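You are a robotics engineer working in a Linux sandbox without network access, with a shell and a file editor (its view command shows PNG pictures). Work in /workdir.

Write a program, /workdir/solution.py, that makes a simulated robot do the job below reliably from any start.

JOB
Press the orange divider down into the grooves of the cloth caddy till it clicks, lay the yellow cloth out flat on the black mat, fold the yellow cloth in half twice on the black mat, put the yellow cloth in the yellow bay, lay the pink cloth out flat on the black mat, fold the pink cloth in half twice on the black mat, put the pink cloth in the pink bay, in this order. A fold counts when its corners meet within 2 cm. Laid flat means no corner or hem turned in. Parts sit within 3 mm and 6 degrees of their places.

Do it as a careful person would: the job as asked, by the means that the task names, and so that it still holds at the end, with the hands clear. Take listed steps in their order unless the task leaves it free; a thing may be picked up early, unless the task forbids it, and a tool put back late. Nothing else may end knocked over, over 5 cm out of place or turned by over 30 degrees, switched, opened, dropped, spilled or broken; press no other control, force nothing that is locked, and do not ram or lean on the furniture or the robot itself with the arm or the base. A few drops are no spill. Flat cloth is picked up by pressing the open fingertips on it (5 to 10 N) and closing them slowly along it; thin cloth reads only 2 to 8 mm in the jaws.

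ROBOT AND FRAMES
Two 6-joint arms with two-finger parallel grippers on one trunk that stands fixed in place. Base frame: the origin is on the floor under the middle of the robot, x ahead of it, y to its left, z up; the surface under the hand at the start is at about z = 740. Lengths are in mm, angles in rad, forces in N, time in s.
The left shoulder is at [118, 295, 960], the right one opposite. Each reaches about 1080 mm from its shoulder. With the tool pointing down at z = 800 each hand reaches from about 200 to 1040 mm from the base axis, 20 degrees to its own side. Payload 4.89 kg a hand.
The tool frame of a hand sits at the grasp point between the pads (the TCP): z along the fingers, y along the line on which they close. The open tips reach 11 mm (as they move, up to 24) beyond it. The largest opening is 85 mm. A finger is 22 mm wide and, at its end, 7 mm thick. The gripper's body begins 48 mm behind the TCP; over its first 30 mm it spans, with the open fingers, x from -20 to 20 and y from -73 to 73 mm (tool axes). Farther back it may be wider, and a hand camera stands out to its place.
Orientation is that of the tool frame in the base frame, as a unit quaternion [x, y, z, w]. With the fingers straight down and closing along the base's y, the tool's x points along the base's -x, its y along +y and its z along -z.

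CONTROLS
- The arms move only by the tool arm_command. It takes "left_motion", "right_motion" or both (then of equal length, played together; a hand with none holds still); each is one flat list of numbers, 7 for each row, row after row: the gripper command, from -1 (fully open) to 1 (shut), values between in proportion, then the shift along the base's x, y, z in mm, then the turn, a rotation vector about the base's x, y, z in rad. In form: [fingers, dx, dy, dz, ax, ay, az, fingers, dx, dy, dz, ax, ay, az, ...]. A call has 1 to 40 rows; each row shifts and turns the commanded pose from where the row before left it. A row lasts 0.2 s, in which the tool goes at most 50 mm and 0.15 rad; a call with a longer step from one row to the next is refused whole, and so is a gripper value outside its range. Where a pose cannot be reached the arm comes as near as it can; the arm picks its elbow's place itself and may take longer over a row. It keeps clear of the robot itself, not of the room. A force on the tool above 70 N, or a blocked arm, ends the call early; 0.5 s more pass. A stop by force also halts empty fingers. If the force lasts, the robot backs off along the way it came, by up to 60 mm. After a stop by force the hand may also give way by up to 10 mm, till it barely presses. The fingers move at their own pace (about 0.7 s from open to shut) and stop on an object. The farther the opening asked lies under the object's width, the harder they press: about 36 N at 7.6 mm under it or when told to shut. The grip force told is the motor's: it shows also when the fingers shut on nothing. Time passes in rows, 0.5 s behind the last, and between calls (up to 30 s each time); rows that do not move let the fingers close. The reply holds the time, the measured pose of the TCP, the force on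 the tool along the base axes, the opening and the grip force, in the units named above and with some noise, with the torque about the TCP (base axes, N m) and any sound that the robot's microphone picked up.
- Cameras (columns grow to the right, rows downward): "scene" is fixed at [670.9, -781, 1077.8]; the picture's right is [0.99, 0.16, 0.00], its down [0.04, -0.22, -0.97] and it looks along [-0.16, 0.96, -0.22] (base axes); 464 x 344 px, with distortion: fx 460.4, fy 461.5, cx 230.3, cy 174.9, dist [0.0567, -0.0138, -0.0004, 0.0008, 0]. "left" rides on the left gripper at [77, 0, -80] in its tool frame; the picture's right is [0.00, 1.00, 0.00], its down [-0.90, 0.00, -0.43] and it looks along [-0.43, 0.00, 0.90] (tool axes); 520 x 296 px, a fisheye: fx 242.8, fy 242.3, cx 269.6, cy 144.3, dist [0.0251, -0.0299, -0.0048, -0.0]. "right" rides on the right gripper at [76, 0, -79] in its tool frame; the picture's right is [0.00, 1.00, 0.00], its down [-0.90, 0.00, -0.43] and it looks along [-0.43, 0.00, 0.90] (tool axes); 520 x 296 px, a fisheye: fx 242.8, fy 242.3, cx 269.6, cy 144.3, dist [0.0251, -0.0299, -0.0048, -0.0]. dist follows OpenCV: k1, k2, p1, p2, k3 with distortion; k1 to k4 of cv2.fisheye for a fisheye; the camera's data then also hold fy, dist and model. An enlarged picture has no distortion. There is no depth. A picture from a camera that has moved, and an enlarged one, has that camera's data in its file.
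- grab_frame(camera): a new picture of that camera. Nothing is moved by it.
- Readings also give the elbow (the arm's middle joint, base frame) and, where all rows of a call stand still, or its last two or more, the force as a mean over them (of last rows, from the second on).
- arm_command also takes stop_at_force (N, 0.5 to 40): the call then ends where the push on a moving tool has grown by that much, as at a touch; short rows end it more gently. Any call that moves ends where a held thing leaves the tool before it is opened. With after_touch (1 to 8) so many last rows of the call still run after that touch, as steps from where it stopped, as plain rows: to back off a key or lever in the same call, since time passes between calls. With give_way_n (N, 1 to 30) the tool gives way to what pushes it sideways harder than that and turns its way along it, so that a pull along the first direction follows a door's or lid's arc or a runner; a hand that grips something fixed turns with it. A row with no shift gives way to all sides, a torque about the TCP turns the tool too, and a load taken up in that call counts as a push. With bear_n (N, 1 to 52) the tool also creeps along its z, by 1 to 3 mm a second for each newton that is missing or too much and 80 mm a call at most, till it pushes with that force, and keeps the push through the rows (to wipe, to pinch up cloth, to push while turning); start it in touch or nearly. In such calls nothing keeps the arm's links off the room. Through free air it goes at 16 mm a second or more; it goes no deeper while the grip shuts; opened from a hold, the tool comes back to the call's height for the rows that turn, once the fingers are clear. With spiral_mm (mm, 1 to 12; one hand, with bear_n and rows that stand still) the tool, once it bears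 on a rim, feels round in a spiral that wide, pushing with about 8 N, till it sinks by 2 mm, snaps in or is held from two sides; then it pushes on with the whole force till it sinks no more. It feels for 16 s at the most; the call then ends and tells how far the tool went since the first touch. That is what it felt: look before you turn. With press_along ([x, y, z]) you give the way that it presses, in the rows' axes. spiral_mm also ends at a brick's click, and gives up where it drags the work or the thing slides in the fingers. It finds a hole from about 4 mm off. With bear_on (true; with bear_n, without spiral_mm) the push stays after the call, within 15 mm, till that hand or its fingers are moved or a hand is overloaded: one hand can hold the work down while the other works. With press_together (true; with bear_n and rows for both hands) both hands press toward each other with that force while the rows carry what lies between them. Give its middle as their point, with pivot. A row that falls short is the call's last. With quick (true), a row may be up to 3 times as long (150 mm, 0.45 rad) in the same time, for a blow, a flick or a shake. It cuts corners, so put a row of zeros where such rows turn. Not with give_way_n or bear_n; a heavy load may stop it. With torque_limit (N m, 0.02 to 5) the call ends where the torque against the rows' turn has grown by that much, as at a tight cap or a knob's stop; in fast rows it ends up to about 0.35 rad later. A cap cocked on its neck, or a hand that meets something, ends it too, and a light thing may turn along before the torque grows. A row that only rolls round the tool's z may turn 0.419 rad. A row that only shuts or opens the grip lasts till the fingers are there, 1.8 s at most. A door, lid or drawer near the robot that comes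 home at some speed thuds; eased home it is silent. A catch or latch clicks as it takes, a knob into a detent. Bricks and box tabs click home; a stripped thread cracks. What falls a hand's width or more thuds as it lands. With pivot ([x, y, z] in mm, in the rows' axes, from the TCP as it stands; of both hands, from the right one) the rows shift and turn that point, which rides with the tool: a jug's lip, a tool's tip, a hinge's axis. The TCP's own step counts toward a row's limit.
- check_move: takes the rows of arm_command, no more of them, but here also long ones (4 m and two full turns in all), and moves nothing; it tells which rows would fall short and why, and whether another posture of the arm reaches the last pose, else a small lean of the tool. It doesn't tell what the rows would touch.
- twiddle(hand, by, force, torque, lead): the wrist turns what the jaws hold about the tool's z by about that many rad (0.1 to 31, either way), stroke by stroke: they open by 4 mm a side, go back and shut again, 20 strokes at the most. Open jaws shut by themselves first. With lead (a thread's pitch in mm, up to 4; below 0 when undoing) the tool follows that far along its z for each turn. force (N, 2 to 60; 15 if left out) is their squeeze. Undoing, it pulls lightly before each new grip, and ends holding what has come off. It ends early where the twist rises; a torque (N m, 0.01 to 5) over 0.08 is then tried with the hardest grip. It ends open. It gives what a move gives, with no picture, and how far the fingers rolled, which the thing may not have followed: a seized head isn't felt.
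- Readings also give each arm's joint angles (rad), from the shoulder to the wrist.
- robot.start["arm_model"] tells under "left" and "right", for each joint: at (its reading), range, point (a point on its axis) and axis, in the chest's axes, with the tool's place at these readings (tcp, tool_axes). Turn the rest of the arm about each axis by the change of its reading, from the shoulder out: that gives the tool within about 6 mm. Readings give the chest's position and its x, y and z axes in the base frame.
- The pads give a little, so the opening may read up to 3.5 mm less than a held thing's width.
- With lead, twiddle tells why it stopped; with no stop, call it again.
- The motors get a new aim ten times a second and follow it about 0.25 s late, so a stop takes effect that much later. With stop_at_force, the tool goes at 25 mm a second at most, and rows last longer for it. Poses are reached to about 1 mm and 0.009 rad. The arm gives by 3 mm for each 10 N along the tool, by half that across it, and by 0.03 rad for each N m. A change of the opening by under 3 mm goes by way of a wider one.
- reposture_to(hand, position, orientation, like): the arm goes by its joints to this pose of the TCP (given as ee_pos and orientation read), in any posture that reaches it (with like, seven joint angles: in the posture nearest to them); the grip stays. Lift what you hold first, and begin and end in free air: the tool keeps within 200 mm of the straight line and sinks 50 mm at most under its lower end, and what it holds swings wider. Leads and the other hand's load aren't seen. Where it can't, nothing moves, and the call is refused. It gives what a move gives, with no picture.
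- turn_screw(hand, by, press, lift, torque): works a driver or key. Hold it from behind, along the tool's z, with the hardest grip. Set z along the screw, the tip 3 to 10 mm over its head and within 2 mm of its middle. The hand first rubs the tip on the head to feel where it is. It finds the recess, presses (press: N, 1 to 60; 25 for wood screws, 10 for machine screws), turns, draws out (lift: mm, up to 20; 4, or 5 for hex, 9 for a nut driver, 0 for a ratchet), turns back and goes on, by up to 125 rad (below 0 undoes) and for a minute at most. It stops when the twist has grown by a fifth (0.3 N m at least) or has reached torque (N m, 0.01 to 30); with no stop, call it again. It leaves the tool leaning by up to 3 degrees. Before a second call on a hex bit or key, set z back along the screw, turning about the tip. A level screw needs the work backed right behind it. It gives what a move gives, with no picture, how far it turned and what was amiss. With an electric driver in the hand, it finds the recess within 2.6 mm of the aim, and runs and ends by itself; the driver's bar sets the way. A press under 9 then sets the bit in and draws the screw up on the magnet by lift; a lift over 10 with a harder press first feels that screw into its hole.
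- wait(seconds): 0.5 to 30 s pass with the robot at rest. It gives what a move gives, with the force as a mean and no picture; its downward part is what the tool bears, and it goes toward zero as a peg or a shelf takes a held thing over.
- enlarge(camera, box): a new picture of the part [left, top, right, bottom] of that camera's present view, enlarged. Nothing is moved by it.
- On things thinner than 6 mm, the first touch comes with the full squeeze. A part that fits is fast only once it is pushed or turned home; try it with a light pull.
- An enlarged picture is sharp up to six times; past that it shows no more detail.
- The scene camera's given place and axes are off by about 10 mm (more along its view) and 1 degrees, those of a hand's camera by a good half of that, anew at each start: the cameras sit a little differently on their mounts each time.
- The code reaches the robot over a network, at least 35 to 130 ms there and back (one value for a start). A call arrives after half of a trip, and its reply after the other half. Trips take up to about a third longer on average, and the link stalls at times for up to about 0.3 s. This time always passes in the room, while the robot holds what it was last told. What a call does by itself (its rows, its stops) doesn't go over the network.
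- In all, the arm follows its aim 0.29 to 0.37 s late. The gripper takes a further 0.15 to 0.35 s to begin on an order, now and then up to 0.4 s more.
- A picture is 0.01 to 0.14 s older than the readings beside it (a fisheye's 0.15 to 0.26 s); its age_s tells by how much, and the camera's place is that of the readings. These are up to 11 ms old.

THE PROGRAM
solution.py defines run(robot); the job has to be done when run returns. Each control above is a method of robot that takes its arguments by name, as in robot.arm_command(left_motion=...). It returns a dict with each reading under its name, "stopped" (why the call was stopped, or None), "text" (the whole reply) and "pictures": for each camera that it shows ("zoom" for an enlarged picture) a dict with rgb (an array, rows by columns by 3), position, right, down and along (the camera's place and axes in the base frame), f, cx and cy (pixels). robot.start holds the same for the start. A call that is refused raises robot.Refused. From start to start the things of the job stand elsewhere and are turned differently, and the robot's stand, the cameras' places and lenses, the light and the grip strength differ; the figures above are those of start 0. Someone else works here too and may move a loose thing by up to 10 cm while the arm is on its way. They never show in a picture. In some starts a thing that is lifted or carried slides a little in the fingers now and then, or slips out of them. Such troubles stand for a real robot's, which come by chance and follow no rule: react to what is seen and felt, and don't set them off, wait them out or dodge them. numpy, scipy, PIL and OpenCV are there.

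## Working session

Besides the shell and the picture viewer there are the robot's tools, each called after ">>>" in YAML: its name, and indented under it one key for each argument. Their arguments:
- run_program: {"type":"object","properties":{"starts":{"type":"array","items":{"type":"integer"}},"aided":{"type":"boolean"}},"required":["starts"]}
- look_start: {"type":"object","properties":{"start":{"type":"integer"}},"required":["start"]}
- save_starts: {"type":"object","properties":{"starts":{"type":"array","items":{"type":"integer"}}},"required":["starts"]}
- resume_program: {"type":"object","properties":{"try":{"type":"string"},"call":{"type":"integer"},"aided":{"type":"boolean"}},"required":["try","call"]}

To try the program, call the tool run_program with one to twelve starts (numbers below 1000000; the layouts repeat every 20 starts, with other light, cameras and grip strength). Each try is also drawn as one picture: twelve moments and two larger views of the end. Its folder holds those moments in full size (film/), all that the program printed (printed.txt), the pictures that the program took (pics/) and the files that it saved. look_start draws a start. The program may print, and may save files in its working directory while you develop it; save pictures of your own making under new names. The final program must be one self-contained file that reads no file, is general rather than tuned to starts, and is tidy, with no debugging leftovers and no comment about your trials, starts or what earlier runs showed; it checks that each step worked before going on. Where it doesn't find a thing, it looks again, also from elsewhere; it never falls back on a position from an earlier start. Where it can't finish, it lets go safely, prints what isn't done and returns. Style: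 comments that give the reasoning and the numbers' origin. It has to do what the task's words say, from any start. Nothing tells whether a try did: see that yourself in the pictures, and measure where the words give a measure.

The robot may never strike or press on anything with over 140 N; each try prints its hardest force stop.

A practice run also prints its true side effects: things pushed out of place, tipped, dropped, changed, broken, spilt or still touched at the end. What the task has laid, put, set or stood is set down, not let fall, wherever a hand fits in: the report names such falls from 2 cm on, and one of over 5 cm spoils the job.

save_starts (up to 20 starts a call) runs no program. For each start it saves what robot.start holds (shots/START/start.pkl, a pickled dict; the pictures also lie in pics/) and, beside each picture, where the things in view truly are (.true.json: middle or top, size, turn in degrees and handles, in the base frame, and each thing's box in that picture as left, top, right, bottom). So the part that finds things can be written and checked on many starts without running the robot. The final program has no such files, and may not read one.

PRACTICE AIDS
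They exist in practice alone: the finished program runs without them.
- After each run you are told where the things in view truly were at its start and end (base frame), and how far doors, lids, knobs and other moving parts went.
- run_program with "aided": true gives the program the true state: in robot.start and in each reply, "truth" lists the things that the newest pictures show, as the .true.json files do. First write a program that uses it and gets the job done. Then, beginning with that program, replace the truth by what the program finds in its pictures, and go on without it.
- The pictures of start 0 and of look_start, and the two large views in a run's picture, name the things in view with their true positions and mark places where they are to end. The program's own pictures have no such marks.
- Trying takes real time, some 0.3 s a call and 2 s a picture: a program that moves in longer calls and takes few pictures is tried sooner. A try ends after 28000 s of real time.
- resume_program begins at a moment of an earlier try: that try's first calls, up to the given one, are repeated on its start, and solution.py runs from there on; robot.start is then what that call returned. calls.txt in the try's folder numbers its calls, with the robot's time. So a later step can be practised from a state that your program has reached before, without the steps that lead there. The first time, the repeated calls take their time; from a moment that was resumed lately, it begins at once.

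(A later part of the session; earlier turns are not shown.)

```bash
cd /workdir/dev; cat src/e_divider.py dbg.py tail.py mk.sh
```

```text
# ----------------------------------------------------------------------------------------------
# The divider
# ----------------------------------------------------------------------------------------------

# Its own frame: the origin in the middle of its lower edge, x along it, z toward the handle. It is
# a 188 x 3 x 50 mm plate under a 91 x 14 x 14 mm bar, whose rounded edges take 2.5 mm off the outline.
DIVIDER_CORNERS = np.array([*itertools.product((-94, 94), (-1.5, 1.5), (0, 50)),
                            *itertools.product((-45.5, 45.5), (-6.7, 6.7), (75, 86.5))])
BAR_HEIGHT, BAR_WIDTH = 82.0, 14.0
COMPASS = np.array([toward(angle) for angle in np.linspace(0, 2 * math.pi, 48, endpoint=False)]).T


def placed(pose, points):
    return pose.p + np.asarray(points, float) @ pose.R.T


def spot_divider(view, neutral):
    """The divider, roughly: the orange thing whose length is nearest to the plate's."""
    plan = whole_table(view, TABLE_GUESS + 50)
    boxes = [box_round(plan, blob)[0] for blob in blobs(colour_mask(plan.rgb, neutral, "orange") & plan.seen, 120)]
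    boxes = [box for box in boxes if 45 < box.half.max() < 130 and box.half.min() < 70]
    if not boxes:
        return None
    box = min(boxes, key=lambda box: abs(box.half.max() - 94))
    return box.middle, box.yaw + math.pi / 2 * box.half.argmax()


def fit_divider(views, neutral, place, guess):
    """Fits the divider's pose, place(values), to how far its outline extends in every direction.

    Returns the pose and the mean miss in mm."""
    def errors(values):
        pose, misses = place(values), []
        for view, free, extents in zip(views, frees, seen):
            pixels = view.pixels(placed(pose, DIVIDER_CORNERS))
            miss = (pixels @ COMPASS).max(axis=0) - extents
            # A corner that is out of sight may lie beyond what is seen of the outline.
            in_sight = sample(free, pixels[(pixels @ COMPASS).argmax(axis=0)])
            scale = np.linalg.norm(pose.p - view.place) / view.focal[0]
            misses.append(scale * np.where(miss > 0, miss * in_sight, miss))
        return np.concatenate(misses)

    frees, seen = [view.unblocked() for view in views], []
    for view in views:
        middle = placed(place(np.asarray(guess, float)), [0, 0, 45])
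        radius = 130.0 * view.focal[0] / np.linalg.norm(middle - view.place)
        # Thin fringes along other things' edges can be orange too; they have no inside.
        parts = [np.argwhere(blob)[:, ::-1] for blob in blobs(colour_mask(view.rgb, neutral, "orange"), 60)
                 if ndimage.binary_erosion(blob, iterations=2).any()]
        parts = [part for part in parts if np.linalg.norm(part.mean(axis=0) - view.pixels(middle)) < radius]
        if not parts:
            raise Trouble("the divider is not where it was seen")
        seen.append((np.concatenate(parts) @ COMPASS).max(axis=0))
    fit = least_squares(errors, guess, loss="soft_l1", x_scale="jac", max_nfev=60)
    log("fit_divider", fit.x, np.abs(fit.fun).mean())
    return place(fit.x), np.abs(fit.fun).mean()


class DividerJob:
    """The right hand takes the divider by its bar and presses it home, while the left one watches."""

    CARRY = Caddy.RIM + 32.0        # clears the rim even if the bar slides down to the fingertips

    def __init__(self, bench):
        self.bench, self.arms, self.eyes = bench, bench.arms, bench.eyes

    def standing(self, values):
        """Upright at x, y and yaw. The stand and the caddy hold it at the same height."""
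        return Pose(self.bench.over(values, Caddy.FLOOR), turn(values[2] * UP))

    def seat(self):
        caddy = self.bench.caddy
        return self.standing([*caddy.middle, self.comfortable(caddy.middle, caddy.yaw + math.pi / 2)])

    def comfortable(self, xy, yaw):
        """Of the two yaws that lie along the divider, the one that looks away from the right shoulder."""
        bearing = self.arms.bearing("right", xy)
        return bearing + wrap(yaw - bearing, math.pi)

    def close_up(self, hand, pose, yaw, distance, slant=Eyes.SLANT):
        middle = placed(pose, [0, 0, 45])
        self.bench.face(hand, middle, yaw, distance, slant)
        return self.eyes.close_up(hand, at_height(square(middle, 125, yaw), middle[2]))

    def find(self):
        xy, yaw = self.bench.search("right", spot_divider, "orange divider")
        guess = [*xy, self.comfortable(xy, yaw)]
        views = [self.close_up("right", self.standing(guess), guess[2] + aside, 300) for aside in (-0.9, 0.0)]
        pose, miss = fit_divider(views, self.bench.neutral["right"], self.standing, guess)
        if miss > 1.5:
            raise Trouble("the divider does not stand upright")
        return pose

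    def take(self, pose):
        """Grips the bar from above, deep in the jaws so that a slide does not lose it, and draws it out."""
        grip = Pose(placed(pose, [0, 0, BAR_HEIGHT - 5]), pose.R @ tool_axes(0.0))
        self.arms.go({"right": raised(grip, 50)}, opening=60.0)
        view = self.eyes.wide("right")
        along_bar = placed(pose, [[x, y, BAR_HEIGHT + 6] for x in (-35, 0, 35) for y in (-2, 2)])
        if sample(colour_mask(view.rgb, self.bench.neutral["right"], "orange"), view.pixels(along_bar)).min() < 0.5:
            raise Trouble("the divider has been moved")
        self.arms.go_exactly({"right": grip}, speed=80)
        self.arms.stand(["right"], [BAR_WIDTH + 8, 0.0])
        self.check_grip()
        self.arms.go({"right": raised(grip, self.CARRY)}, speed=60)
        return Pose((pose.p - grip.p) @ grip.R, grip.R.T @ pose.R)

    def check_grip(self):
        if abs(self.arms.width("right") - BAR_WIDTH) > 4.0:
            raise Trouble("the divider is not in the hand")

    @staticmethod
    def tool_for(pose, held):
        """The tool pose that brings the divider to a pose; held is its pose in the tool frame."""
        R = pose.R @ held.R.T
        return Pose(pose.p - R @ held.p, R)

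    def watch(self, held):
        """Measures with the left camera how the divider sits in the jaws; it can only slide in its own plane."""
        def slid(values):
            return Pose(placed(pose, [values[0], 0, values[1]]), pose.R @ turn([0, values[2], 0]))

        self.arms.settle()
        tool = self.arms.pose("right")
        pose = Pose(placed(tool, held.p), tool.R @ held.R)
        view = self.close_up("left", pose, heading(pose.R[:, 0]) - 1.8, 400, 0.9)
        self.check_grip()
        found, miss = fit_divider([view], self.bench.neutral["left"], slid, [0.0, 0.0, 0.0])
        return Pose((found.p - tool.p) @ tool.R, tool.R.T @ found.R)

    def press_home(self, held):
        home = self.tool_for(self.seat(), held)
        self.arms.go_exactly({"right": raised(home, Caddy.RIM + 2)}, speed=80)
        self.arms.heard.clear()
        self.arms.play(self.arms.rows_through({"right": [home]}, 25), stop_at_force=6)
        if self.arms.pose("right").p[2] > home.p[2] + Caddy.RIM - 12:       # it rests on the ribs, not between them
            self.arms.stand(["right"], [0.0] * 5, bear_n=12, spiral_mm=5)
        self.arms.stand(["right"], [0.0] * 10, bear_n=28)
        log("DIVIDER", self.arms.heard, self.arms.pose("right").p - home.p)

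    def run(self):
        held = self.take(self.find())
        self.arms.go({"right": raised(self.tool_for(self.seat(), held), self.CARRY)}, speed=120)
        held = self.watch(held)
        self.press_home(held)
        self.arms.stand(["right"], [50.0])
        self.arms.go({"right": raised(self.arms.aim["right"], 70)}, speed=120)
        self.bench.park("left")
        seat = self.seat()
        guess = [*seat.p[:2], heading(seat.R[:, 0])]
        views = [self.close_up("right", seat, guess[2] + aside, 300, slant) for aside, slant in ((0.0, 0.23), (-1.4, 0.6))]
        pose, miss = fit_divider(views, self.bench.neutral["right"], self.standing, guess)


# ---- development only ----
import time, pickle, os
_L = [[436.7, 448.2, 1047.8], [493.1, 585.8, 988.6], [411.3, 499.3, 1044.5], [466.9, 559.4, 1011.8], [433.0, 485.6, 1080.8], [392.5, 511.4, 1013.6], [436.9, 638.6, 1019.3], [499.0, 604.6, 983.6], [450.2, 514.6, 1058.0], [343.8, 497.7, 1066.5], [420.5, 447.7, 1072.9], [453.5, 604.3, 989.5], [425.9, 505.8, 1071.2], [348.3, 521.9, 1087.3], [412.4, 475.4, 1016.3], [476.6, 524.7, 1040.1], [416.8, 522.2, 1000.6], [454.1, 486.3, 1071.6], [391.8, 445.6, 1076.5], [451.8, 513.0, 1087.0]]
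_AM = {'left': {'point': [[60.0, 420.0, 0.0]]}, 'right': {'point': [[60.0, -420.0, 0.0]]}}

_D = [(620,-181),(673,-190),(620,-191),(780,-194),(726,-195),(632,-184),(607,-171),(612,-170),(648,-204),(644,-168),(707,-206),(750,-177)]
def layout_index():
    return int(np.argmin(np.linalg.norm(np.array(_D) - FIRST["divider stand"]["centre"][:2], axis=1)))
FIRST = {}
def start_index(robot):
    return int(np.argmin(np.linalg.norm(np.array(_L) - robot.start["left_ee_pos"], axis=1)))
_T0 = time.time()
TRUTH = {}
NAMES = ["yellow cloth"]
_N = [0]
_NOW = [0.0]
def fmt(v):
    if isinstance(v, (float, np.floating)): return f"{v:.2f}"
    if isinstance(v, np.ndarray): return str(np.round(v, 2 if np.abs(v).max(initial=0) < 10 else 1).tolist())
    return str(v)
def log(*a):
    with open("log.txt", "a") as f: f.write(" ".join(fmt(v) for v in a) + "\n")
def _note(r):
    for t in r.get("truth", []) or []:
        TRUTH[t["name"]] = t; FIRST.setdefault(t["name"], t)
        if t["name"] in NAMES:
            if "own_corners" in t: log("      TRUE", t["name"], np.array(t["own_corners"]).astype(int).tolist(), "top", int(t["top_z"]), "open", t["lies_open"], {k: v for k, v in t.items() if k not in ("name", "own_corners", "top_z", "lies_open", "corners")})
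            else: log("      TRUE", t["name"], t.get("centre"), t.get("yaw"), t.get("tilt"), t.get("foot_top_z"))
class Spy:
    def __init__(self, robot):
        self._r = robot; self.start = dict(robot.start); self.Refused = robot.Refused; self.n = 0
        if "left_ee_pos" not in self.start: self.start = dict(robot.wait(seconds=0.5)); self.n = 1
        self.start.setdefault("arm_model", _AM)
        _note(self.start)
    def __getattr__(self, name):
        fn = getattr(self._r, name)
        def call(**kw):
            self.n += 1
            try: r = fn(**kw)
            except self.Refused as e:
                log("    REFUSED", name, e); raise
            if "time_s" in r:
                _NOW[0] = r["time_s"]
                s = f"    #{self.n} [{r['time_s']:.0f}s real {time.time()-_T0:.0f}]"
                for h in HANDS:
                    if h + "_motion" in kw or kw.get("hand") == h:
                        s += f" {h[0].upper()} n={len(kw.get(h+'_motion',[]))//7} p={r[h+'_ee_pos']} F={r.get(h+'_mean force', r[h+'_ft_force'])} w={r[h+'_width']} g={r[h+'_gripper_force']}"
                ex = {k: v for k, v in r.items() if not (k.startswith(("left_", "right_", "left j", "right j", "chest", "stopped")) or k in ("text", "time_s", "truth", "pictures"))}
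                log(s, ("STOP " + r["stopped"][:130]) if r["stopped"] else "", ex or "")
            elif name == "check_move":
                if "every row" not in r["text"]: log("    check", r["text"][:200])
            else: _note(r)
            return r
        return call
_view0 = Eyes._view
def _view(self, hand, picture):
    v = _view0(self, hand, picture)
    os.makedirs("v", exist_ok=True)
    _N[0] += 1
    name = f"v/{_N[0]:03d}_{hand[0]}"
    cv2.imwrite(name + ".png", picture["rgb"][:, :, ::-1])
    pickle.dump(({k: x for k, x in picture.items() if k != "rgb"}, self.mount[hand].copy(), tuple(v.tool), v.opening, dict(TRUTH)), open(name + ".pkl", "wb"))
    log("    view", name)
    v.name = name
    return v
Eyes._view = _view
_SC = {}
def side(robot, P, half=200):
    if "p" not in _SC: _SC["p"] = robot.grab_frame(camera="scene")["pictures"]["scene"]
    pic = _SC["p"]
    d = np.array(P, float) - pic["position"]; z = d @ pic["along"]
    u, v = pic["cx"] + pic["f"] * (d @ pic["right"]) / z, pic["cy"] + pic["f"] * (d @ pic["down"]) / z
    r = half * pic["f"] / z
    try: rr = robot.enlarge(camera="scene", box=[int(max(0, u - r)), int(max(0, v - .74 * r)), int(min(464, u + r)), int(min(344, v + .74 * r))])
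    except robot.Refused: return
    _N[0] += 1
    os.makedirs("v", exist_ok=True)
    cv2.imwrite(f"v/{_N[0]:03d}_s.png", rr["pictures"]["zoom"]["rgb"][:, :, ::-1])
    log("    view", f"v/{_N[0]:03d}_s")
def load_view(path):
    path = path[:-4] if path.endswith((".png", ".pkl")) else path
    pic, mount, tool, opening, truth = pickle.load(open(path + ".pkl", "rb"))
    pic["rgb"] = cv2.imread(path + ".png")[:, :, ::-1].copy()
    if not mount.any(): mount = np.concatenate([told_axes(pic).T @ (pic["position"] - tool[0]), np.zeros(3)])
    v = View(pic, mount, Pose(*tool), opening); v.truth = truth; v.name = path; v.mount0 = mount
    return v

_run = run
def run(robot):
    try: _run(robot)
    except Exception as e:
        import traceback
        log("CRASH", repr(e)[:200]); log(traceback.format_exc())
#!/bin/bash
# usage: mk.sh experiment.py  -> builds a development solution.py and lib.py
cd /workdir/dev
cat src/*.py dbg.py > lib.py
cat lib.py "$@" tail.py > ../solution.py
python3 -m py_compile ../solution.py && date
```

```bash
cd /workdir/dev; cat x.py y.py f.py g.py h.py e18.py; cat res2.sh
```

```text
def touch_pose(point, R, opening=0.0):
    """low edge of the tips at the point"""
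    p = tip_pose(point, R, opening)
    k = np.clip(R[2, 0] / 0.3, -1, 1)
    return Pose(p.p + at_height(7.0 * k * R[:2, 0], 0), R)

class X:
    """experiment helper"""
    def __init__(self, robot):
        self.k = start_index(robot) if "left_ee_pos" in robot.start else -1
        self.robot = robot = Spy(robot)
        self.arms = arms = Arms(robot); self.eyes = eyes = Eyes(robot, arms); self.table = 740.0
        self.mat = Rectangle(np.array([730., 330]), np.array([200., 200]), 0)
        self.park = Pose(np.array([480, -60, 1000.]), tool_axes(0.8))
    def top(self, c=(698, 298), half=200, d=480, yaw=0.0):
        p, R = self.arms.aim["right"]
        self.arms.follow({"right": [Pose(np.array([p[0], min(p[1], 200), p[2]]), R), self.park]}, opening=85)
        self.arms.go({"left": self.eyes.pose_to_see("left", at_height(c, 740), yaw, d)}, opening=85)
        self.eyes.close_up("left", at_height(square(c, half), 740))
        return self.corners()
    def corners(self):
        return np.array(TRUTH[NAMES[0]]["own_corners"], float)[:, :2]
    def yaw_for(self, hand, c, closing):
        b = self.arms.bearing(hand, c)
        return b + wrap(heading(closing) - math.pi / 2 - b, math.pi)
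    def slide(self, p, u, q, ut, force=6):
        a = self.arms
        dy = wrap(heading(ut) - heading(u))
        yaw = self.yaw_for("left", p, toward(heading(u) + dy / 2)) - dy / 2
        R0, R1 = tool_axes(yaw), tool_axes(yaw + dy)
        a.go({"left": tip_pose(at_height(p, 810), R0)}, opening=0)
        a.go({"left": tip_pose(at_height(p, 744), R0)}, speed=150)
        a.stand(["left"], [0] * 4, bear_n=force)
        z = a.aim["left"].p[2]
        a.play(a.rows_through({"left": [Pose(at_height(q, z), R1)]}, 110), bear_n=force)
        a.go({"left": raised(a.aim["left"], 90)})
    def flatten(self, mid=(698, 298)):
        mid = np.array(mid, float)
        T = mid + 150 * np.array([[-1, 1], [-1, -1], [1, -1], [1, 1]])
        self.arms.go({"right": self.park})
        C = np.array([[554, 775], [554, 568], [705, 582], [712, 776.]])
        for n, i in enumerate((2, 1, 3, 0, 2, 1, 3)):
            if np.linalg.norm(C[i] - T[i]) < 6: continue
            u = unit([-0.76, 0.65]) if n == 0 else unit(C.mean(0) - C[i])
            ut = unit(mid - T[i])
            self.slide(C[i] + 16 * u, u, T[i] + 16 * ut, ut)
            self.robot.grab_frame(camera="left")
            C = self.corners()
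        return C
    def pinch(self, grips, w, force=7, steps=3, z=0):
        a = self.arms
        a.follow({h: [touch_pose(at_height(xy, self.table + 80), R, w)] for h, (xy, R) in grips.items()}, opening=w)
        a.follow({h: [touch_pose(at_height(xy, self.table + 4 + z), R, w)] for h, (xy, R) in grips.items()}, speed=130)
        a.stand(list(grips), [w] * 5, bear_n=force, press_along=[0, 0, -1])
        a.stand(list(grips), list(np.linspace(w, 0, steps + 1)[1:]) + [0], bear_n=force, press_along=[0, 0, -1])
    def arc(self, p, R0, q, R1, height, release, n=16):
        spin = Rotation.from_matrix(R1 @ R0.T).as_rotvec()
        out = []
        for t in np.linspace(0, 1, n + 1)[1:]:
            s = (1 - math.cos(math.pi * t)) / 2
            s = 0.5 * s + 0.5 * t
            out.append(tip_pose(at_height(p + s * (q - p), self.table + height * math.sin(math.pi * t) + release * t), turn(spin * t) @ R0))
        return out
    def side(self, P, half=230):
        side(self.robot, P, half)
    def loose(self, paths, speed=130):
        try: self.arms.follow(paths, speed=speed)
        except Trouble as e:
            log("TROUBLE", e)
            try: self.arms.go({h: p[-1] for h, p in paths.items()}, speed=speed)
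            except Trouble as e: log("TROUBLE", e)
    def pinch2(self, grips, depth, w, force=7, steps=3, z=0, slack=1.0):
        """grips: {hand: (edge point, inward, yaw)}; depth = the inner finger's way in from the edge point"""
        a = self.arms
        P = lambda d, zz: {h: [tip_pose(at_height(c + d * u, self.table + zz), tool_axes(yaw), w)] for h, (c, u, yaw) in grips.items()}
        if len(grips) == 2: a.follow({"left": P(depth - w / 2, 110)["left"]})
        a.follow(P(depth - w / 2, 80), opening=w)
        a.follow(P(depth - w / 2, 3 + z), speed=130)
        a.stand(list(grips), [w] * 5, bear_n=force)
        Z = np.zeros(3)
        rows = {h: [(w, at_height(u * slack * w / 4, 0), Z)] * 2 + [(w, Z, Z)] + [(o, Z, Z) for o in np.linspace(w, 0, steps + 1)[1:]] for h, (c, u, yaw) in grips.items()}
        a.play(rows, bear_n=force)
        log('PINCH', *[f'{a.width(h):.1f}/{a.reading[h + "_gripper_force"]:.0f}' for h in sorted(grips)])
    def fold(self, G, E, depth, w, release, over=0, height=100, z=0, wipe=True, steps=3, force=7, slack=1.0):
        """E: {hand: (target point, inward, yaw, lean)}"""
        a = self.arms
        self.pinch2(G, depth, w, z=z, steps=steps, force=force, slack=slack)
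        paths = {}
        for h, (c, u, yaw) in G.items():
            c1, u1, yaw1, lean = E[h]
            paths[h] = self.arc(a.aim[h].p[:2], tool_axes(yaw), c1 + depth * u1 + over * unit(c1 - c), tool_axes(yaw1, lean), height, release)
        self.loose({h: p[:8] for h, p in paths.items()})
        self.eyes.wide("left")
        self.loose({h: p[8:] for h, p in paths.items()})
        self.eyes.wide("left")
        a.stand(list(G), [16])
        if wipe: self.loose({h: [Pose(a.aim[h].p - at_height(E[h][1] * (depth + 18), 0), a.aim[h].R)] for h in G}, speed=80)
        a.go({h: raised(a.aim[h], 75) for h in G}, speed=150)
    def ridge(self, P, yaws, w, steps=1, force=7, z=0):
        a = self.arms
        pose = lambda h, zz: [tip_pose(at_height(P[h], self.table + zz), tool_axes(yaws[h]), w)]
        a.follow({"left": pose("left", 110)}, opening=w)
        a.follow({h: pose(h, 80) for h in P}, opening=w)
        a.follow({h: pose(h, 3 + z) for h in P}, speed=130)
        a.stand(list(P), [w] * 6, bear_n=force)
        t0 = _NOW[0]
        if steps > 0: a.stand(list(P), list(np.linspace(w, 0, steps + 1)[1:]), bear_n=force)
        else:
            os_ = np.linspace(w, 0, -steps + 1)
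            a.play({h: [(o1, (tip_reach(o1) - tip_reach(o0) + .02) * UP, np.zeros(3)) for o0, o1 in zip(os_, os_[1:])] + [(0, np.zeros(3), np.zeros(3))] * 3 for h in P}, bear_n=force)
        log("PINCHt", int(_NOW[0] - t0))
        log('PINCH', *[f'{a.width(h):.1f}/{a.reading[h + "_gripper_force"]:.0f}' for h in sorted(P)])
        mid = sum(P.values()) / len(P)
        self.off = {h: P[h] - mid for h in P}; self.yaws = yaws
        return mid
    def carry(self, pts, speed=130):
        paths = {}
        for h in self.off:
            paths[h] = []
            for p in pts:
                pt = at_height(np.array(p[:2]) + self.off[h], self.table + p[2])
                for lean in np.arange(0, .8, .05):
                    pose = tip_pose(pt, tool_axes(self.yaws[h], lean * toward(self.arms.bearing(h, pt))))
                    if self.arms.slack(h, pose) > 14: break
                paths[h].append(pose)
        self.loose(paths, speed)
    def letgo(self, w=40, up=90):
        a = self.arms
        a.stand(list(self.off), [w])
        self.loose({h: [raised(a.aim[h], up)] for h in self.off}, 110)

def axes_of(C):
    d1, d2 = unit(C[3] - C[1]), unit(C[2] - C[0])
    return unit(d1 + d2), unit(d1 - d2)
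def spread(C):
    return int(max(np.linalg.norm(a - b) for a in C for b in C))

Q = math.pi / 2
Z3 = np.zeros(3)
class Y(X):
    def reach(self, h, pt, yaw, opening=0.0, lean=(0., 0.), way=None, need=14):
        way = toward(self.arms.bearing(h, pt)) if way is None else np.array(way, float)
        for more in np.arange(0, .8, .05):
            pose = tip_pose(pt, tool_axes(yaw, np.array(lean) + more * way), opening)
            if self.arms.slack(h, pose) > need: break
        return pose
    def slide(self, p, u, q, ut, force=6):
        a = self.arms
        dy = wrap(heading(ut) - heading(u))
        yaw = self.yaw_for("left", p, toward(heading(u) + dy / 2)) - dy / 2
        a.go({"left": self.reach("left", at_height(p, 815), yaw)}, opening=0)
        a.go({"left": self.reach("left", at_height(p, 744), yaw, need=6)}, speed=150)
        a.stand(["left"], [0] * 4, bear_n=force)
        z = a.aim["left"].p[2]
        a.play(a.rows_through({"left": [Pose(at_height(q, z), tool_axes(yaw + dy))]}, 110), bear_n=force)
        a.go({"left": raised(a.aim["left"], 90)})
    def flatten(self, colour, mid=(698, 298)):
        NAMES[0] = colour + " cloth"
        mid = np.array(mid, float)
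        T = mid + 150 * np.array([[-1, 1], [-1, -1], [1, -1], [1, 1]])
        self.arms.go({"right": self.park})
        C = self.top((700, 660), 200, 400)
        for n, i in enumerate((2, 1, 3, 0, 2, 1, 3, 0) if colour == "yellow" else (1, 2, 0, 3, 1, 2, 0, 3)):
            if np.linalg.norm(C[i] - T[i]) < 6: continue
            u = unit([-0.76, 0.65]) if n == 0 and colour == "yellow" else unit(C.mean(0) - C[i])
            ut = unit(mid - T[i])
            self.slide(C[i] + 16 * u, u, T[i] + 16 * ut, ut)
            self.eyes.wide("left")
            C = self.corners()
        return C
    def c3(self):
        self.eyes.wide("left")
        return np.array(TRUTH[NAMES[0]]["own_corners"], float) - [0, 0, 740]
    def grab(self, P, yaws, w, z=0, force=7, steps=1, ways={}, shut=0, tries=3):
        a = self.arms
        pose = lambda h, zz, need=10: [self.reach(h, at_height(P[h], self.table + zz), yaws[h], w, way=ways.get(h), need=need)]
        if len(P) == 2: a.follow({"left": pose("left", 110)}, opening=w); a.follow({"right": pose("right", 110)}, opening=w)
        a.follow({h: pose(h, 60) for h in P}, opening=w)
        hs = list(P)
        for t in range(tries):
            a.follow({h: pose(h, 3 + z) for h in hs}, speed=130)
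            a.stand(hs, [w] * 6, bear_n=force, press_along=[0, 0, -1])
            a.stand(hs, list(np.linspace(w, shut, steps + 1)[1:]), bear_n=force, press_along=[0, 0, -1])
            if max(a.width(h) for h in hs) > 12: a.stand(hs, [shut] * 3)
            log('PINCH', *[f'{a.width(h):.1f}' for h in sorted(P)])
            hs = [h for h in hs if a.width(h) < 1.0]
            if not hs or t == tries - 1: break
            a.follow({h: pose(h, 25) for h in hs}, speed=130); a.stand(hs, [w])
        mid = sum(P.values()) / len(P)
        self.off = {h: P[h] - mid for h in P}; self.yaws = yaws
        return mid
    def carry(self, pts, speed=130, ways={}):
        self.loose({h: [self.reach(h, at_height(np.array(p[:2]) + self.off[h], self.table + p[2]), self.yaws[h], lean=p[3:] or (0., 0.), way=ways.get(h)) for p in pts] for h in self.off}, speed)
    def letgo(self, w=40, up=90):
        a = self.arms
        a.stand(list(self.off), [w])
        self.loose({h: [self.reach(h, a.tip(h) + up * UP, self.yaws[h], w)] for h in self.off}, 110)
    def fold1(self, C, w=40, o=0):
        ex, ey = axes_of(C); e = C.mean(0) + o * ey
        m = self.grab({"right": e - 131 * ex, "left": e + 135 * ex}, {"left": 0, "right": 0}, w)
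        self.carry([(*m, 80), (m[0], 330, 160), (m[0], 385, 160)])
        z = self.c3()[:, 2]
        self.carry([(m[0], 315, 110), (m[0], 215, 25), (m[0], 165, 9)], 100)
        self.letgo()
        C = self.top()
        log("RESULT f1", I(C[0] - C[1]), I(C[3] - C[2]))
        return C
    def to_bay(self, C, s, w=50, back=20, edge=150):
        """s=+1: fold edge on the far side, yellow bay"""
        yaws = {"left": -Q, "right": Q}
        e = C.mean(0) + [s * (edge - back), 0]
        m = self.grab({"right": e - [0, 134], "left": e - [0, 16]}, yaws, w, z=6)
        self.carry([(m[0] - s * 45, m[1], 80), (m[0] - s * 85, m[1], 200)])
        z = self.c3()[:, 2]
        log("RESULT z", I(z))
        self.carry([(730 + s * 25, 0, 200), (730 + s * 25, 0, 150)])
        self.carry([(730 + s * 50, 0, 115), (730 + s * 115, 0, 48), (730 + s * 148, 0, 18)], 70)
        self.letgo(30, 70)
        C = self.top((730 + s * 98, 0), 120, 330, -.5)
        log("RESULT bay", spread(C))
def I(v): return np.round(v).astype(int).tolist()

Grip = namedtuple("Grip", "xy yaw lean")

class F:
    def __init__(self, b, colour):
        self.b, self.arms, self.colour = b, b.arms, colour
    def points(self, xy, half, distance, yaw=0.0, height=2):
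        b = self.b
        b.park("right")
        view = b.look("left", xy, half, yaw, distance)
        rgb = balanced(view.rgb, b.neutral["left"])
        mask = colour_mask(view.rgb, b.neutral["left"], self.colour) & view.unblocked()
        mask &= rgb.max(axis=2) > 0.4 * np.median(rgb.max(axis=2)[mask])
        best = None
        for blob in blobs(mask, 3000):
            c = max(cv2.findContours(blob.astype(np.uint8), cv2.RETR_EXTERNAL, cv2.CHAIN_APPROX_NONE)[0], key=len)[:, 0]
            pts = view.on_plane(c, b.table + height)
            if pts[:, 1].mean() > 100: return pts
    def truth(self):
        return np.array(TRUTH[NAMES[0]]["own_corners"], float) - [0, 0, 740]
    def poses(self, grips, h, w=0.0, shift=(0, 0), lean=(0, 0)):
        return {k: self.b.reach(k, g.xy + shift, h, g.yaw, g.lean + np.array(lean), w) for k, g in grips.items()}
    def come(self, grips, w, h):
        a = self.arms
        if len(grips) == 2: a.go({"left": self.poses(grips, 90, w)["left"]}, opening=w); a.go(self.poses(grips, 90, w), opening=w)
        a.go(self.poses(grips, 40, w), opening=w)
        a.go(self.poses(grips, h, w), speed=100)
    def press(self, hands, w, force=7):
        self.arms.stand(hands, [w] * 7, bear_n=force, press_along=[0, 0, -1])
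    def shut(self, hands, force=7):
        a = self.arms
        if force: a.stand(hands, [0], bear_n=force, press_along=[0, 0, -1])
        a.stand(hands, [0])
        log("PINCH", *[f"{a.width(h):.1f}" for h in sorted(hands)])
    def carry(self, grips, pts, speed=130):
        mid = np.mean([g.xy for g in grips.values()], axis=0)
        ps = [self.poses(grips, p[2], 0, np.array(p[:2]) - mid, p[3:] or (0, 0)) for p in pts]
        try: self.arms.follow({h: [p[h] for p in ps] for h in grips}, speed)
        except Trouble as e:
            log("TROUBLE", e); self.arms.go(ps[-1], speed)
    def release(self, hands, w, up=70):
        a = self.arms
        a.stand(hands, [w]); a.go({h: raised(a.aim[h], up) for h in hands}, 100)
    def quad(self, pts):
        return np.array([pts[np.argmax(pts @ d)] for d in ([-1, 1], [-1, -1], [1, -1], [1, 1])])
    def fold1(self, back=0.0):
        C = self.quad(self.points((698, 298), 200, 480))
        log("verr", I(C - self.truth()[:, :2]))
        near, far = C[:2].mean(0), C[2:].mean(0); ex = unit(far - near)
        G = {"right": Grip(near + 17 * ex, heading(ex), np.zeros(2)), "left": Grip(far - 15 * ex, heading(ex), np.zeros(2))}
        m = (near + far) / 2
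        self.come(G, 40, 3); self.press(HANDS, 40); self.shut(HANDS)
        self.carry(G, [(*m, 60)])
        self.b.eyes.wide("left"); self.b.eyes.wide("right")
        self.carry(G, [(m[0], 330, 160), (m[0], 385, 160)])
        self.carry(G, [(m[0], 315, 110, 0, .3 * back), (m[0], 215, 25, 0, back), (m[0], 165, 9, 0, back)], 100)
        self.release(HANDS, 36)
        pts = self.points((698, 230), 175, 420)
        C = self.truth()[:, :2]
        log("RESULT f1", I(C[0] - C[1]), I(C[3] - C[2]))
        return pts
    def hem(self, o, ex, ey):
        pts = self.points(o, 50, 190, -Q, 1)
        u, v = (pts - o) @ ex, (pts - o) @ ey
        p = [o + s * 23 * ex + v[np.abs(u - s * 23) < 4].max() * ey for s in (-1, 1)]
        return (p[0] + p[1]) / 2, unit(p[1] - p[0])

class G(F):
    def finish(self, grips, way, end, mode, val, w, h=9):
        """way: unit direction of laying; end: final middle"""
        a = self.arms
        back = val if mode in ("back", "backh") else 0.0
        P = lambda d, hh, k: (*(end - d * way), hh, *(-k * back * way))
        self.carry(grips, [P(148, 110, .3), P(48, 26, 1), P(0, h, 1)], 100)
        a.stand(HANDS, [w])
        mid = np.mean([g.xy for g in grips.values()], axis=0)
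        if mode == "back": a.go({k: Pose(a.aim[k].p - 30 * a.aim[k].R[:, 2], a.aim[k].R) for k in HANDS}, 60)
        if mode == "backh": a.go({k: Pose(a.aim[k].p + at_height(35 * way, 0), a.aim[k].R) for k in HANDS}, 60)
        if mode == "wipe":
            ps = [self.poses(grips, val, w, end - mid + d * way) for d in (0, w / 2 + 25)]
            a.follow({k: [p[k] for p in ps] for k in HANDS}, 40)
        if mode == "drag":
            a.go(self.poses(grips, 5, w, end - mid), 40)
            self.press(HANDS, w, 3)
            a.play({k: [(w, at_height(way * val / 3, 0), Z3)] * 3 + [(w, Z3, Z3)] * 2 for k in HANDS}, bear_n=3, press_along=[0, 0, -1])
        a.go({k: raised(a.aim[k], 70) for k in HANDS}, 100)
    def top(self): return int(TRUTH[NAMES[0]]["top_z"] - 740)
    def fold1(self, mode, val, w):
        C = self.quad(self.points((698, 298), 200, 480))
        near, far = C[:2].mean(0), C[2:].mean(0); ex = unit(far - near)
        g = {"right": Grip(near + 17 * ex, heading(ex), np.zeros(2)), "left": Grip(far - 15 * ex, heading(ex), np.zeros(2))}
        m = (near + far) / 2
        self.come(g, 40, 3); self.press(HANDS, 40); self.shut(HANDS)
        self.carry(g, [(*m, 60), (m[0], 330, 160), (m[0], 385, 160)])
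        self.b.eyes.wide("left"); C = self.truth(); log("RESULT hang", I(C[:, 2]))
        self.finish(g, np.array([0, -1.]), np.array([m[0], 165]), mode, val, w)
        pts = self.points((698, 230), 175, 420)
        C = self.truth()[:, :2]
        log("RESULT f1", I(C[0] - C[1]), I(C[3] - C[2]), self.top())
        return pts
    def sweep(self, edges, u, depth, w, tilt, force, steps, side=.0):
        """edges: {hand: point on the fold edge}; u inward"""
        a = self.arms
        sgn = {"left": -1, "right": 1}
        g = {k: Grip(e + (depth - w / 2) * u, sgn[k] * Q, tilt * u + np.array([0, side * sgn[k]])) for k, e in edges.items()}
        self.come(g, w, 5); self.press(HANDS, w, force)
        if steps == 1: self.shut(HANDS, force); return g
        rows = []
        for o in np.linspace(w, 0, steps + 1)[1:]:
            prev = rows[-1][0] if rows else w
            rows += [(prev, at_height(u * (w - 6) / 2 / steps, 0), Z3), (o, Z3, Z3)]
        a.play({k: rows for k in HANDS}, bear_n=force, press_along=[0, 0, -1])
        self.shut(HANDS, 0)
        return {k: v._replace(xy=v.xy + u * (w - 6) / 2) for k, v in g.items()}

class H(G):
    def note(self, tag, two=False):
        self.b.eyes.robot.grab_frame(camera="left"); T = self.truth()
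        if two: log("RESULT", tag, I((T[0] - T[1])[:2]), I((T[3] - T[2])[:2]))
        else: log("RESULT", tag, I((T - T[2])[[0, 1, 3], :3 if tag[0] == "z" else 2]), *([] if tag[0] == "z" else [f"S{spread(T[:, :2])}", self.top()]))
    def come(self, grips, w, h):
        a = self.arms
        if len(grips) == 2: a.go({"left": self.poses(grips, 110, w)["left"]}, opening=w); a.go(self.poses(grips, 110, w), opening=w)
        a.go_exactly(self.poses(grips, h + 22, w), opening=w)
        a.go(self.poses(grips, h, w), speed=100)
    def fold1(self, lean, wipe, end=180):
        C = self.quad(self.points((698, 298), 200, 480))
        near, far = C[:2].mean(0), C[2:].mean(0); ex = unit(far - near)
        g = {"right": Grip(near + 10 * ex, heading(ex), np.zeros(2)), "left": Grip(far - 10 * ex, heading(ex), np.zeros(2))}
        m = (near + far) / 2
        self.come(g, 40, 3); self.press(HANDS, 40); self.shut(HANDS)
        self.carry(g, [(*m, 60)])
        g["right"] = g["right"]._replace(lean=-lean * ex, xy=g["right"].xy - 3 * ex)
        self.carry(g, [(m[0], 330, 160), (m[0], end + 220, 160)])
        self.finish(g, np.array([0, -1.]), np.array([m[0], end]), "wipe", wipe, 30)
        pts = self.points((698, end + 65), 175, 420); self.note("f1", 1)
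        return pts
    def retreat(self, w, d=30):
        a = self.arms
        a.stand(HANDS, [w]); a.go({k: Pose(a.aim[k].p - d * a.aim[k].R[:, 2], a.aim[k].R) for k in HANDS}, 60)
        a.go({k: raised(a.aim[k], 70) for k in HANDS}, 100)
    def ridge2(self, pts, backs):
        f = self
        C = f.quad(pts); ex = unit(C[2] + C[3] - C[0] - C[1]); ey = across(ex)
        o, c = (C[0] + C[3]) / 2, (C[1] + C[2]) / 2
        c = c + ((pts - c) @ ey)[np.abs((pts - c) @ ex) < 25].min() * ey
        o = o + ((pts - o) @ ey)[np.abs((pts - o) @ ex) < 25].max() * ey
        o, hx = f.hem(o, ex, ey); hy = across(hx)
        lean = .5
        g = {"left": Grip(o + (.5 - 11 * math.cos(lean)) * hy, heading(hx) - Q, -lean * hy), "right": Grip(c + 13 * ey, heading(ex) + Q, 0 * ey)}
        f.come(g, 40, 4); f.press(HANDS, 40); f.shut(HANDS)
        m = (g["left"].xy + g["right"].xy) / 2
        f.carry(g, [(*m, 80), (730, m[1], 165), (795, m[1], 165)]); f.note("z")
        gk = lambda k: {h: g[h]._replace(lean=g[h].lean + k * bk * ex) for h, bk in zip(HANDS, backs)}
        f.carry(gk(.6), [(740, m[1], 125)], 100)
        f.carry(gk(1), [(628, m[1], 26), (580, m[1], 10)], 100)
        f.retreat(26)
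    def edge_pinch(self, h, e, u, yaw, t0, t1, depth, w, steps, fixed, force=7):
        a = self.arms
        c = e + (depth - w / 2) * u
        R = lambda t: tool_axes(yaw, t * u)
        self.come({h: Grip(c, yaw, t0 * u)}, w, 4); self.press([h], w, force)
        os_ = np.linspace(w, 0, steps + 1); ts = [t0 + (t1 - t0) * (n / steps) ** 2 for n in range(steps + 1)]
        step = (w - 4) / 2 / (steps - 1) * fixed
        rows = []
        for n in range(steps):
            rows.append((os_[n + 1], Z3, Z3))
            if n < steps - 1:
                rows.append((os_[n + 1], 23 * (R(ts[n + 1]) - R(ts[n + 2]))[:, 2] + at_height(step * u, 0), Rotation.from_matrix(R(ts[n + 2]) @ R(ts[n + 1]).T).as_rotvec()))
        a.play({h: rows}, bear_n=force, press_along=[0, 0, -1]); self.shut([h], 0)
        return Grip(a.tip(h)[:2], yaw, np.zeros(2))
    def over2(self, pts, t0, t1, depth, w, steps, fixed):
        f = self; a = self.arms
        C = f.quad(pts); ex = unit(C[2] + C[3] - C[0] - C[1]); ey = across(ex)
        def end(p, s):
            sel = np.abs((pts - p) @ ey) < 6
            return p + s * (s * (pts[sel] - p) @ ex).max() * ex
        E = {"left": end(C[3] - 15 * ey, 1), "right": end(C[2] + 14 * ey, 1)}
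        T = {"left": end(C[0] - 17 * ey, -1) + 2 * ex, "right": end(C[1] + 14 * ey, -1)}
        gl = f.edge_pinch("left", E["left"], -ex, heading(ex) - Q, t0, t1, depth, w, steps, fixed)
        f.b.eyes.close_up("left", at_height(square(gl.xy, 40), 745))
        cr = E["right"] - (depth - w / 2) * ex
        for l in np.arange(0, .7, .03):
            if a.slack("right", tip_pose(at_height(cr, 770), tool_axes(Q, l * ey), w)) > 11: break
        g = {"right": Grip(cr, heading(ex) + Q, l * ey)}
        a.go(f.poses(g, 120, w), opening=w)
        f.come(g, w, 4); f.press(["right"], w); f.shut(["right"])
        g["left"] = gl
        radius = 150 - depth
        def pose(h, t):
            s = .5 * (1 - math.cos(math.pi * t)) / 2 + .5 * t
            lean = g[h].lean * (1 - t) + ex * (.7 * t - (t1 * (1 - t) if h == "left" else 0))
            return f.b.reach(h, g[h].xy + s * (T[h] + depth * ex - g[h].xy), .82 * radius * math.sin(math.pi * t) + 3 + 9 * t, g[h].yaw, lean)
        def run(ts):
            try: a.follow({h: [pose(h, t) for t in ts] for h in HANDS}, 110)
            except Trouble as e: log("TROUBLE", e); a.go({h: pose(h, ts[-1]) for h in HANDS}, 110)
        run(np.arange(1, 8) / 14); f.b.eyes.wide("left"); log("RESULT z", I(f.truth()[2:, 2]))
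        run(np.arange(8, 15) / 14); f.b.eyes.wide("left")
        f.retreat(30, 45)
    def tobay(self, pts, X, depth, w, tilt, force, steps, yl):
        f = self
        x0 = pts[:, 0].min(); band = pts[pts[:, 0] < x0 + 40]
        ys = {"left": band[:, 1].max() - 15, "right": band[:, 1].min() + 15}
        gap = max(0, 121 - ys["left"] + ys["right"]); ys["left"] += gap / 2; ys["right"] -= gap / 2
        E = {h: np.array([pts[np.abs(pts[:, 1] - y) < 8, 0].min(), y]) for h, y in ys.items()}
        g = f.sweep(E, np.array([1., 0]), depth, w, tilt, force, steps, side=.1)
        f.b.eyes.close_up("left", at_height(square(g["left"].xy, 40), 745))
        m = (g["left"].xy + g["right"].xy) / 2
        y = yl - (g["left"].xy[1] - m[1])
        xh = min(m[0] + 100, 740)
        f.carry(g, [(m[0] + 30, m[1], 80), (xh, m[1], 180), (xh, m[1] - 30, 250)]); f.note("z")
        g = {h: v._replace(xy=np.array([m[0], v.xy[1]])) for h, v in g.items()}
        f.carry(g, [(X + 60, 190, 250), (X + 80, -8, 235), (X + 110, -8, 205), (X + 130, -8, 160), (X + 130, y, 155)])
        f.carry(g, [(X + 103, y, 110), (X + 35, y, 44), (X, y, 20)], 70)
        f.release(HANDS, 24, 110)
        f.b.park("right"); f.b.look("left", (X + 60, 0), 120, -.5, 330); f.note("bay")
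def begin(robot):
    robot = Spy(robot); NAMES[:] = ["handled divider"]
    b = Bench(robot)
    b.survey_mat(); b.survey_caddy()
    DividerJob(b).run()
    b.park("right")
    x = Y.__new__(Y); x.arms, x.eyes, x.table, x.robot, x.park = b.arms, b.eyes, 740.0, robot, b.arms.aim["right"]
    return b, x, layout_index()

VE = [(.06, .3, 48, 54, 7, 0), (.08, .35, 33, 40, 5, 1), (.06, .3, 48, 54, 7, 1)]
VR = [(.7, .7), (.7, 0), (.7, -.3)]
VC = [(25, 40, .08, 4, 4), (25, 44, 0, 3, 1)]
def run(robot):
    b, x, k = begin(robot)
    for n, colour in enumerate(("yellow", "pink")):
        A, C = (k // 3) % 2, (k + n) % 2
        log("VARIANT |", "RE"[k // 6] + str(k % 3), colour[0], f"A{A} C{C}")
        x.flatten(colour)
        f = H(b, colour)
        pts = f.fold1(.15, [6, 4.2][A])
        if k < 6: f.ridge2(pts, VR[k % 3])
        else: f.over2(pts, *VE[k % 3])
        pts = f.points((635, 245), 130, 350, height=4); f.note("f2")
        if k < 6: f.tobay(pts, [828, 632][n] - 55, *VC[C], 77)
        elif n == 0:
            L = ["left"]; g = {"left": Grip(np.array([pts[:, 0].max() - 12, 245]), -Q, np.zeros(2))}
            f.come(g, 50, 5); f.press(L, 50); f.shut(L)
            f.carry(g, [(640, 245, 120), (430, 400, 120), (380, 450, 20)]); f.release(L, 60, 150)
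#!/bin/bash
/workdir/dev/res.sh $1 200 | awk -F'VARIANT \\|' '{split($1,a," "); if(NF==1) print $0; for(i=2;i<=NF;i++) print $i, "=" a[2]}' | sed 's/PINCH/P/g; s/  */ /g; s/\[\[/[/g; s/\]\]/]/g; s/\],\[/][/g; s/\] \[/][/g' | sort
```

```bash
cd /workdir/dev; ./res2.sh 023; cat pick.py; cat mont.py; cat res.sh; ls ../runs/023_start80; cat ../runs/023_start80/printed.txt | tail -30
```

```text
 E0 p A0 C1 P 2.8 2 f1 [-1,8][-1,2] P 4.6 P 0 z [90,95] f2 [-14,1][-19,-15][-10,5] S24 38 =86
 E0 p A1 C0 P 3.5 4.1 f1 [-1,7][-1,0] P 7.4 P 0.1 TROUBLE 3 (right hand) lost z [1,103] f2 [-264,-19][-269,-33][-237,-40] S271 35 =89
 E0 y A0 C0 P 2.6 2.8 f1 [-7,7][-4,3] P 3.5 P 4.1 z [93,103] f2 [7,-1][4,-22][-12,2] S28 21 P 7.2 =86
 E0 y A1 C1 P 4.8 4.1 f1 [-7,7][-5,4] P 8 P 2.9 z [93,104] f2 [5,-1][7,-15][-10,5] S26 21 P 5.3 =89
 E1 p A0 C0 P 2.9 3 f1 [-3,9][-1,3] P 2.3 P 1.5 z [1,102] f2 [-156,97][-150,88][-143,110] S183 37 =87
 E1 p A1 C1 P 2.2 2.4 f1 [-2,7][-2,1] P 5.7 P 0 TROUBLE 3 (right hand) lost z [102,108] f2 [-16,-20][-14,-27][-13,1] S30 35 =90
 E1 y A0 C1 P 2.8 2 f1 [-8,6][-6,3] P 3 P 3.2 z [106,135] f2 [0,-17][9,-23][-10,1] S30 22 P 3.4 =87
 E1 y A1 C0 P 3.2 2.8 f1 [-7,7][-3,2] P 6.3 P 0.2 TROUBLE 4 (right hand) lost z [104,110] f2 [-21,-23][-15,-32][-14,2] S35 38 P 3.8 =90
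 E2 p A0 C1 P 4.7 2.7 f1 [-2,6][-1,1] P 6 P 2.1 z [95,105] f2 [-70,-4][-68,-11][-12,-5] S70 31 =88
 E2 p A1 C0 P 2.3 2.3 f1 [-4,5][-4,3] P 5.8 P 1.6 z [81,106] f2 [-62,-1][-57,-6][-29,-2] S62 39 =91
 E2 y A0 C0 P 3.4 2.6 f1 [-8,6][-6,4] P 3.5 P 1.8 z [93,121] f2 [-30,10][-23,3][-23,1] S31 35 P 5.4 =88
 E2 y A1 C1 P 3.6 2.5 f1 [-8,3][-6,-2] P 3 P 4.1 z [95,124] f2 [-18,-29][-8,-30][-16,-2] S34 32 P 1.5 =91
 R0 p A0 C1 P 2.9 2.9 f1 [-2,8][-1,1] P 4.6 3.2 z [-20,20,3][-13,12,-1][1,8,9] f2 [-8,21][-1,8][-5,8] S22 29 P 4.6 4.8 z [-17,24,-6][-12,13,-8][1,17,17] bay [-8,24][0,13][-12,14] S25 32 =80
 R0 p A1 C0 P 2.7 2.7 f1 [-2,8][-2,1] P 4.1 4.9 z [-27,13,4][-22,9,2][1,-4,8] f2 [-6,15][-1,7][-5,5] S16 29 P 3.6 3.7 z [-15,25,-4][-11,12,-6][4,4,4] bay [-14,24][-1,14][1,1] S27 31 =83
 R0 y A0 C0 P 2.3 2.6 f1 [-9,6][-5,5] P 3.3 7.4 z [-35,164,28][-89,58,0][-21,146,32] f2 [-56,184][-91,63][-53,155] S192 34 P 0.1 1.9 TROUBLE 3 (left hand) lost z [26,95,-17][12,79,-16][47,99,11] bay [-24,142][1,101][19,136] S144 63 =80
 R0 y A1 C1 P 3.8 2.9 f1 [-10,6][-9,4] P 3.6 6.7 z [-54,99,29][-87,-44,0][-25,75,31] f2 [-64,140][-78,-6][-66,133] S153 49 P 2.6 2.3 z [-34,171,62][-58,11,1][-17,155,69] bay [25,194][4,51][43,166] S195 61 =83
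 R1 p A0 C0 P 2.8 2.3 f1 [-3,7][-1,3] P 5.5 3.3 z [-17,21,2][-11,12,-1][3,6,8] f2 [-8,13][0,3][-7,10] S15 22 P 6 4.8 z [-26,15,2][-17,9,2][13,18,28] bay [-8,15][-3,7][-28,19] S33 33 =81
 R1 p A1 C1 P 2.2 1.9 f1 [-2,8][-1,2] P 3.9 3.2 z [-17,23,2][-8,15,-1][1,6,8] f2 [-8,19][-4,10][-4,8] S20 22 P 3.7 2.3 z [-14,26,3][-9,15,1][4,2,7] bay [-1,42][4,35][4,-3] S45 37 =84
 R1 y A0 C1 P 4.1 2.9 f1 [-14,7][-9,8] P 2.2 4.2 z [-38,61,45][-9,-3,13][-17,34,25] f2 [-64,83][-20,-1][-27,54] S104 33 P 2.6 3.7 z [-22,86,55][-6,4,14][-13,59,32] bay [-48,80][0,-4][12,53] S96 42 =81
 R1 y A1 C0 P 2.7 2.5 f1 [-7,7][-6,4] P 3.2 6.7 z [-16,19,-1][0,13,-3][6,7,7] f2 [-10,18][1,6][-5,7] S20 28 P 3.8 2.8 z [-15,5,-2][-7,5,-4][4,16,19] bay [-11,3][-1,-2][12,14] S25 45 =84
 R2 p A0 C1 P 2.4 1.7 f1 [-3,7][-3,2] P 3.6 4.5 z [-28,15,0][-24,9,-1][3,2,6] f2 [-7,-6][-1,-16][-4,5] S21 33 P 5.1 3.8 z [-10,-1,2][-3,-8,-2][8,-7,9] bay [-8,-1][0,-8][-2,-7] S10 27 =82
 R2 p A1 C0 P 2.6 3.5 f1 [-1,7][-1,1] P 4.2 4.5 z [-20,33,11][-16,13,-3][10,20,16] f2 [-16,10][-4,-17][-13,20] S38 34 P 2.9 4.4 z [-31,74,31][-44,-5,-5][-30,74,35] bay [-21,100][-38,-9][15,77] S110 58 =85
 R2 y A0 C0 P 3.1 3 f1 [-8,7][-4,4] P 3.4 7.2 z [-32,37,19][-20,29,28][13,14,14] f2 [-20,27][-20,15][-10,13] S33 26 P 4.7 4.1 z [-8,34,-3][3,28,7][11,24,15] bay [-7,30][-7,26][16,13] S30 28 =82
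 R2 y A1 C1 P 3.7 3.7 f1 [-9,7][-5,4] P 3.9 2.8 z [-34,125,31][-37,-14,0][-14,103,34] f2 [-46,159][-6,-31][-41,132] S194 39 P 2.6 2.2 z [-22,150,42][22,-53,-13][5,121,43] bay [35,140][9,-50][45,113] S191 64 =85
import sys, glob, re
from mont import montage
# pick.py run cols width starts pattern:offset:occurrence ...
run, cols, w = sys.argv[1], int(sys.argv[2]), int(sys.argv[3])
files = []
for s in sys.argv[4].split(','):
    d = f'/workdir/runs/{run}_start{s}'
    L = open(d + '/log.txt').read().split('\n')
    for spec in sys.argv[5:]:
        pat, off, occ = spec.split(':')
        hits = [i for i, l in enumerate(L) if re.match(pat, l)]
        if int(occ) >= len(hits): continue
        n = sum('view v/' in l for l in L[:hits[int(occ)]]) + int(off)
        files += glob.glob(f'{d}/v/{n:03d}_*.png')
montage(files, '/workdir/dev/m.png', cols, w, w)
import sys, cv2, numpy as np, glob, os
def montage(files, out, cols=3, w=520, h=None):
    ims = []
    files = [f for f in files if not isinstance(f, str) or os.path.exists(f)]
    for f in files:
        im = cv2.imread(f) if isinstance(f, str) else f
        s = w / im.shape[1]
        if h and im.shape[0] * s > h: s = h / im.shape[0]
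        im = cv2.resize(im, None, fx=s, fy=s, interpolation=cv2.INTER_AREA if s < 1 else cv2.INTER_CUBIC)
        if isinstance(f, str): cv2.putText(im, os.path.basename(f)[:-4], (4, 14), 0, 0.45, (0, 255, 0), 1)
        ims.append(im[:, :w])
    rows = []
    for i in range(0, len(ims), cols):
        r = ims[i:i + cols]
        H = max(x.shape[0] for x in r)
        r = [np.pad(x, ((0, H - x.shape[0]), (0, w - x.shape[1]), (0, 0))) for x in r]
        r += [np.zeros_like(r[0])] * (cols - len(r))
        rows.append(np.hstack(r))
    cv2.imwrite(out, np.vstack(rows))
if __name__ == "__main__":
    cols, w = int(sys.argv[1]), int(sys.argv[2])
    montage(sys.argv[3:], "/workdir/dev/m.png", cols, w, w)
#!/bin/bash
# res.sh run  -> short results
for d in $(ls -d /workdir/runs/$1_* | sort -V); do echo "= ${d##*start}" $(grep -E "^(VARIANT|DIVIDER|RESULT|TROUBLE|PINCH|CRASH)" $d/log.txt | sed 's/\.0\b//g; s/RESULT//; s/; the commanded.*//; s/stopped in row//; s/: the held thing left the tool/ lost/; s/, /,/g' | cut -c1-${2:-100}); done
calls.txt
film
film.png
log.txt
pics
printed.txt
solution.py
v
```

```bash
cd /workdir/dev; python3 pick.py 023 4 450 81,84 "RESULT f1:0:1" "RESULT f1:1:1" "RESULT f2:0:1" "RESULT bay:0:1"; python3 -c "
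import cv2,glob
for f in sorted(glob.glob('/workdir/runs/023_start81/v/*.png'))[-6:]: print(f, cv2.imread(f).shape)"; grep -E "real" ../runs/023_start81/log.txt | awk '{print $1,$2,$3,$4}' | awk 'NR%25==0' | tr '\n' ' '
```

```text
/workdir/runs/023_start81/v/041_l.png (520, 520, 3)
/workdir/runs/023_start81/v/042_l.png (520, 520, 3)
/workdir/runs/023_start81/v/043_l.png (520, 520, 3)
/workdir/runs/023_start81/v/044_l.png (520, 520, 3)
/workdir/runs/023_start81/v/045_l.png (520, 520, 3)
/workdir/runs/023_start81/v/046_l.png (520, 520, 3)
#35 [52s real 49] #68 [99s real 92] #96 [146s real 145] #124 [185s real 205] #152 [222s real 274] #180 [265s real 340] #208 [315s real 422] #237 [362s real 543] #267 [416s real 661] #296 [457s real 716] #324 [506s real 795] #352 [555s real 900] 
```

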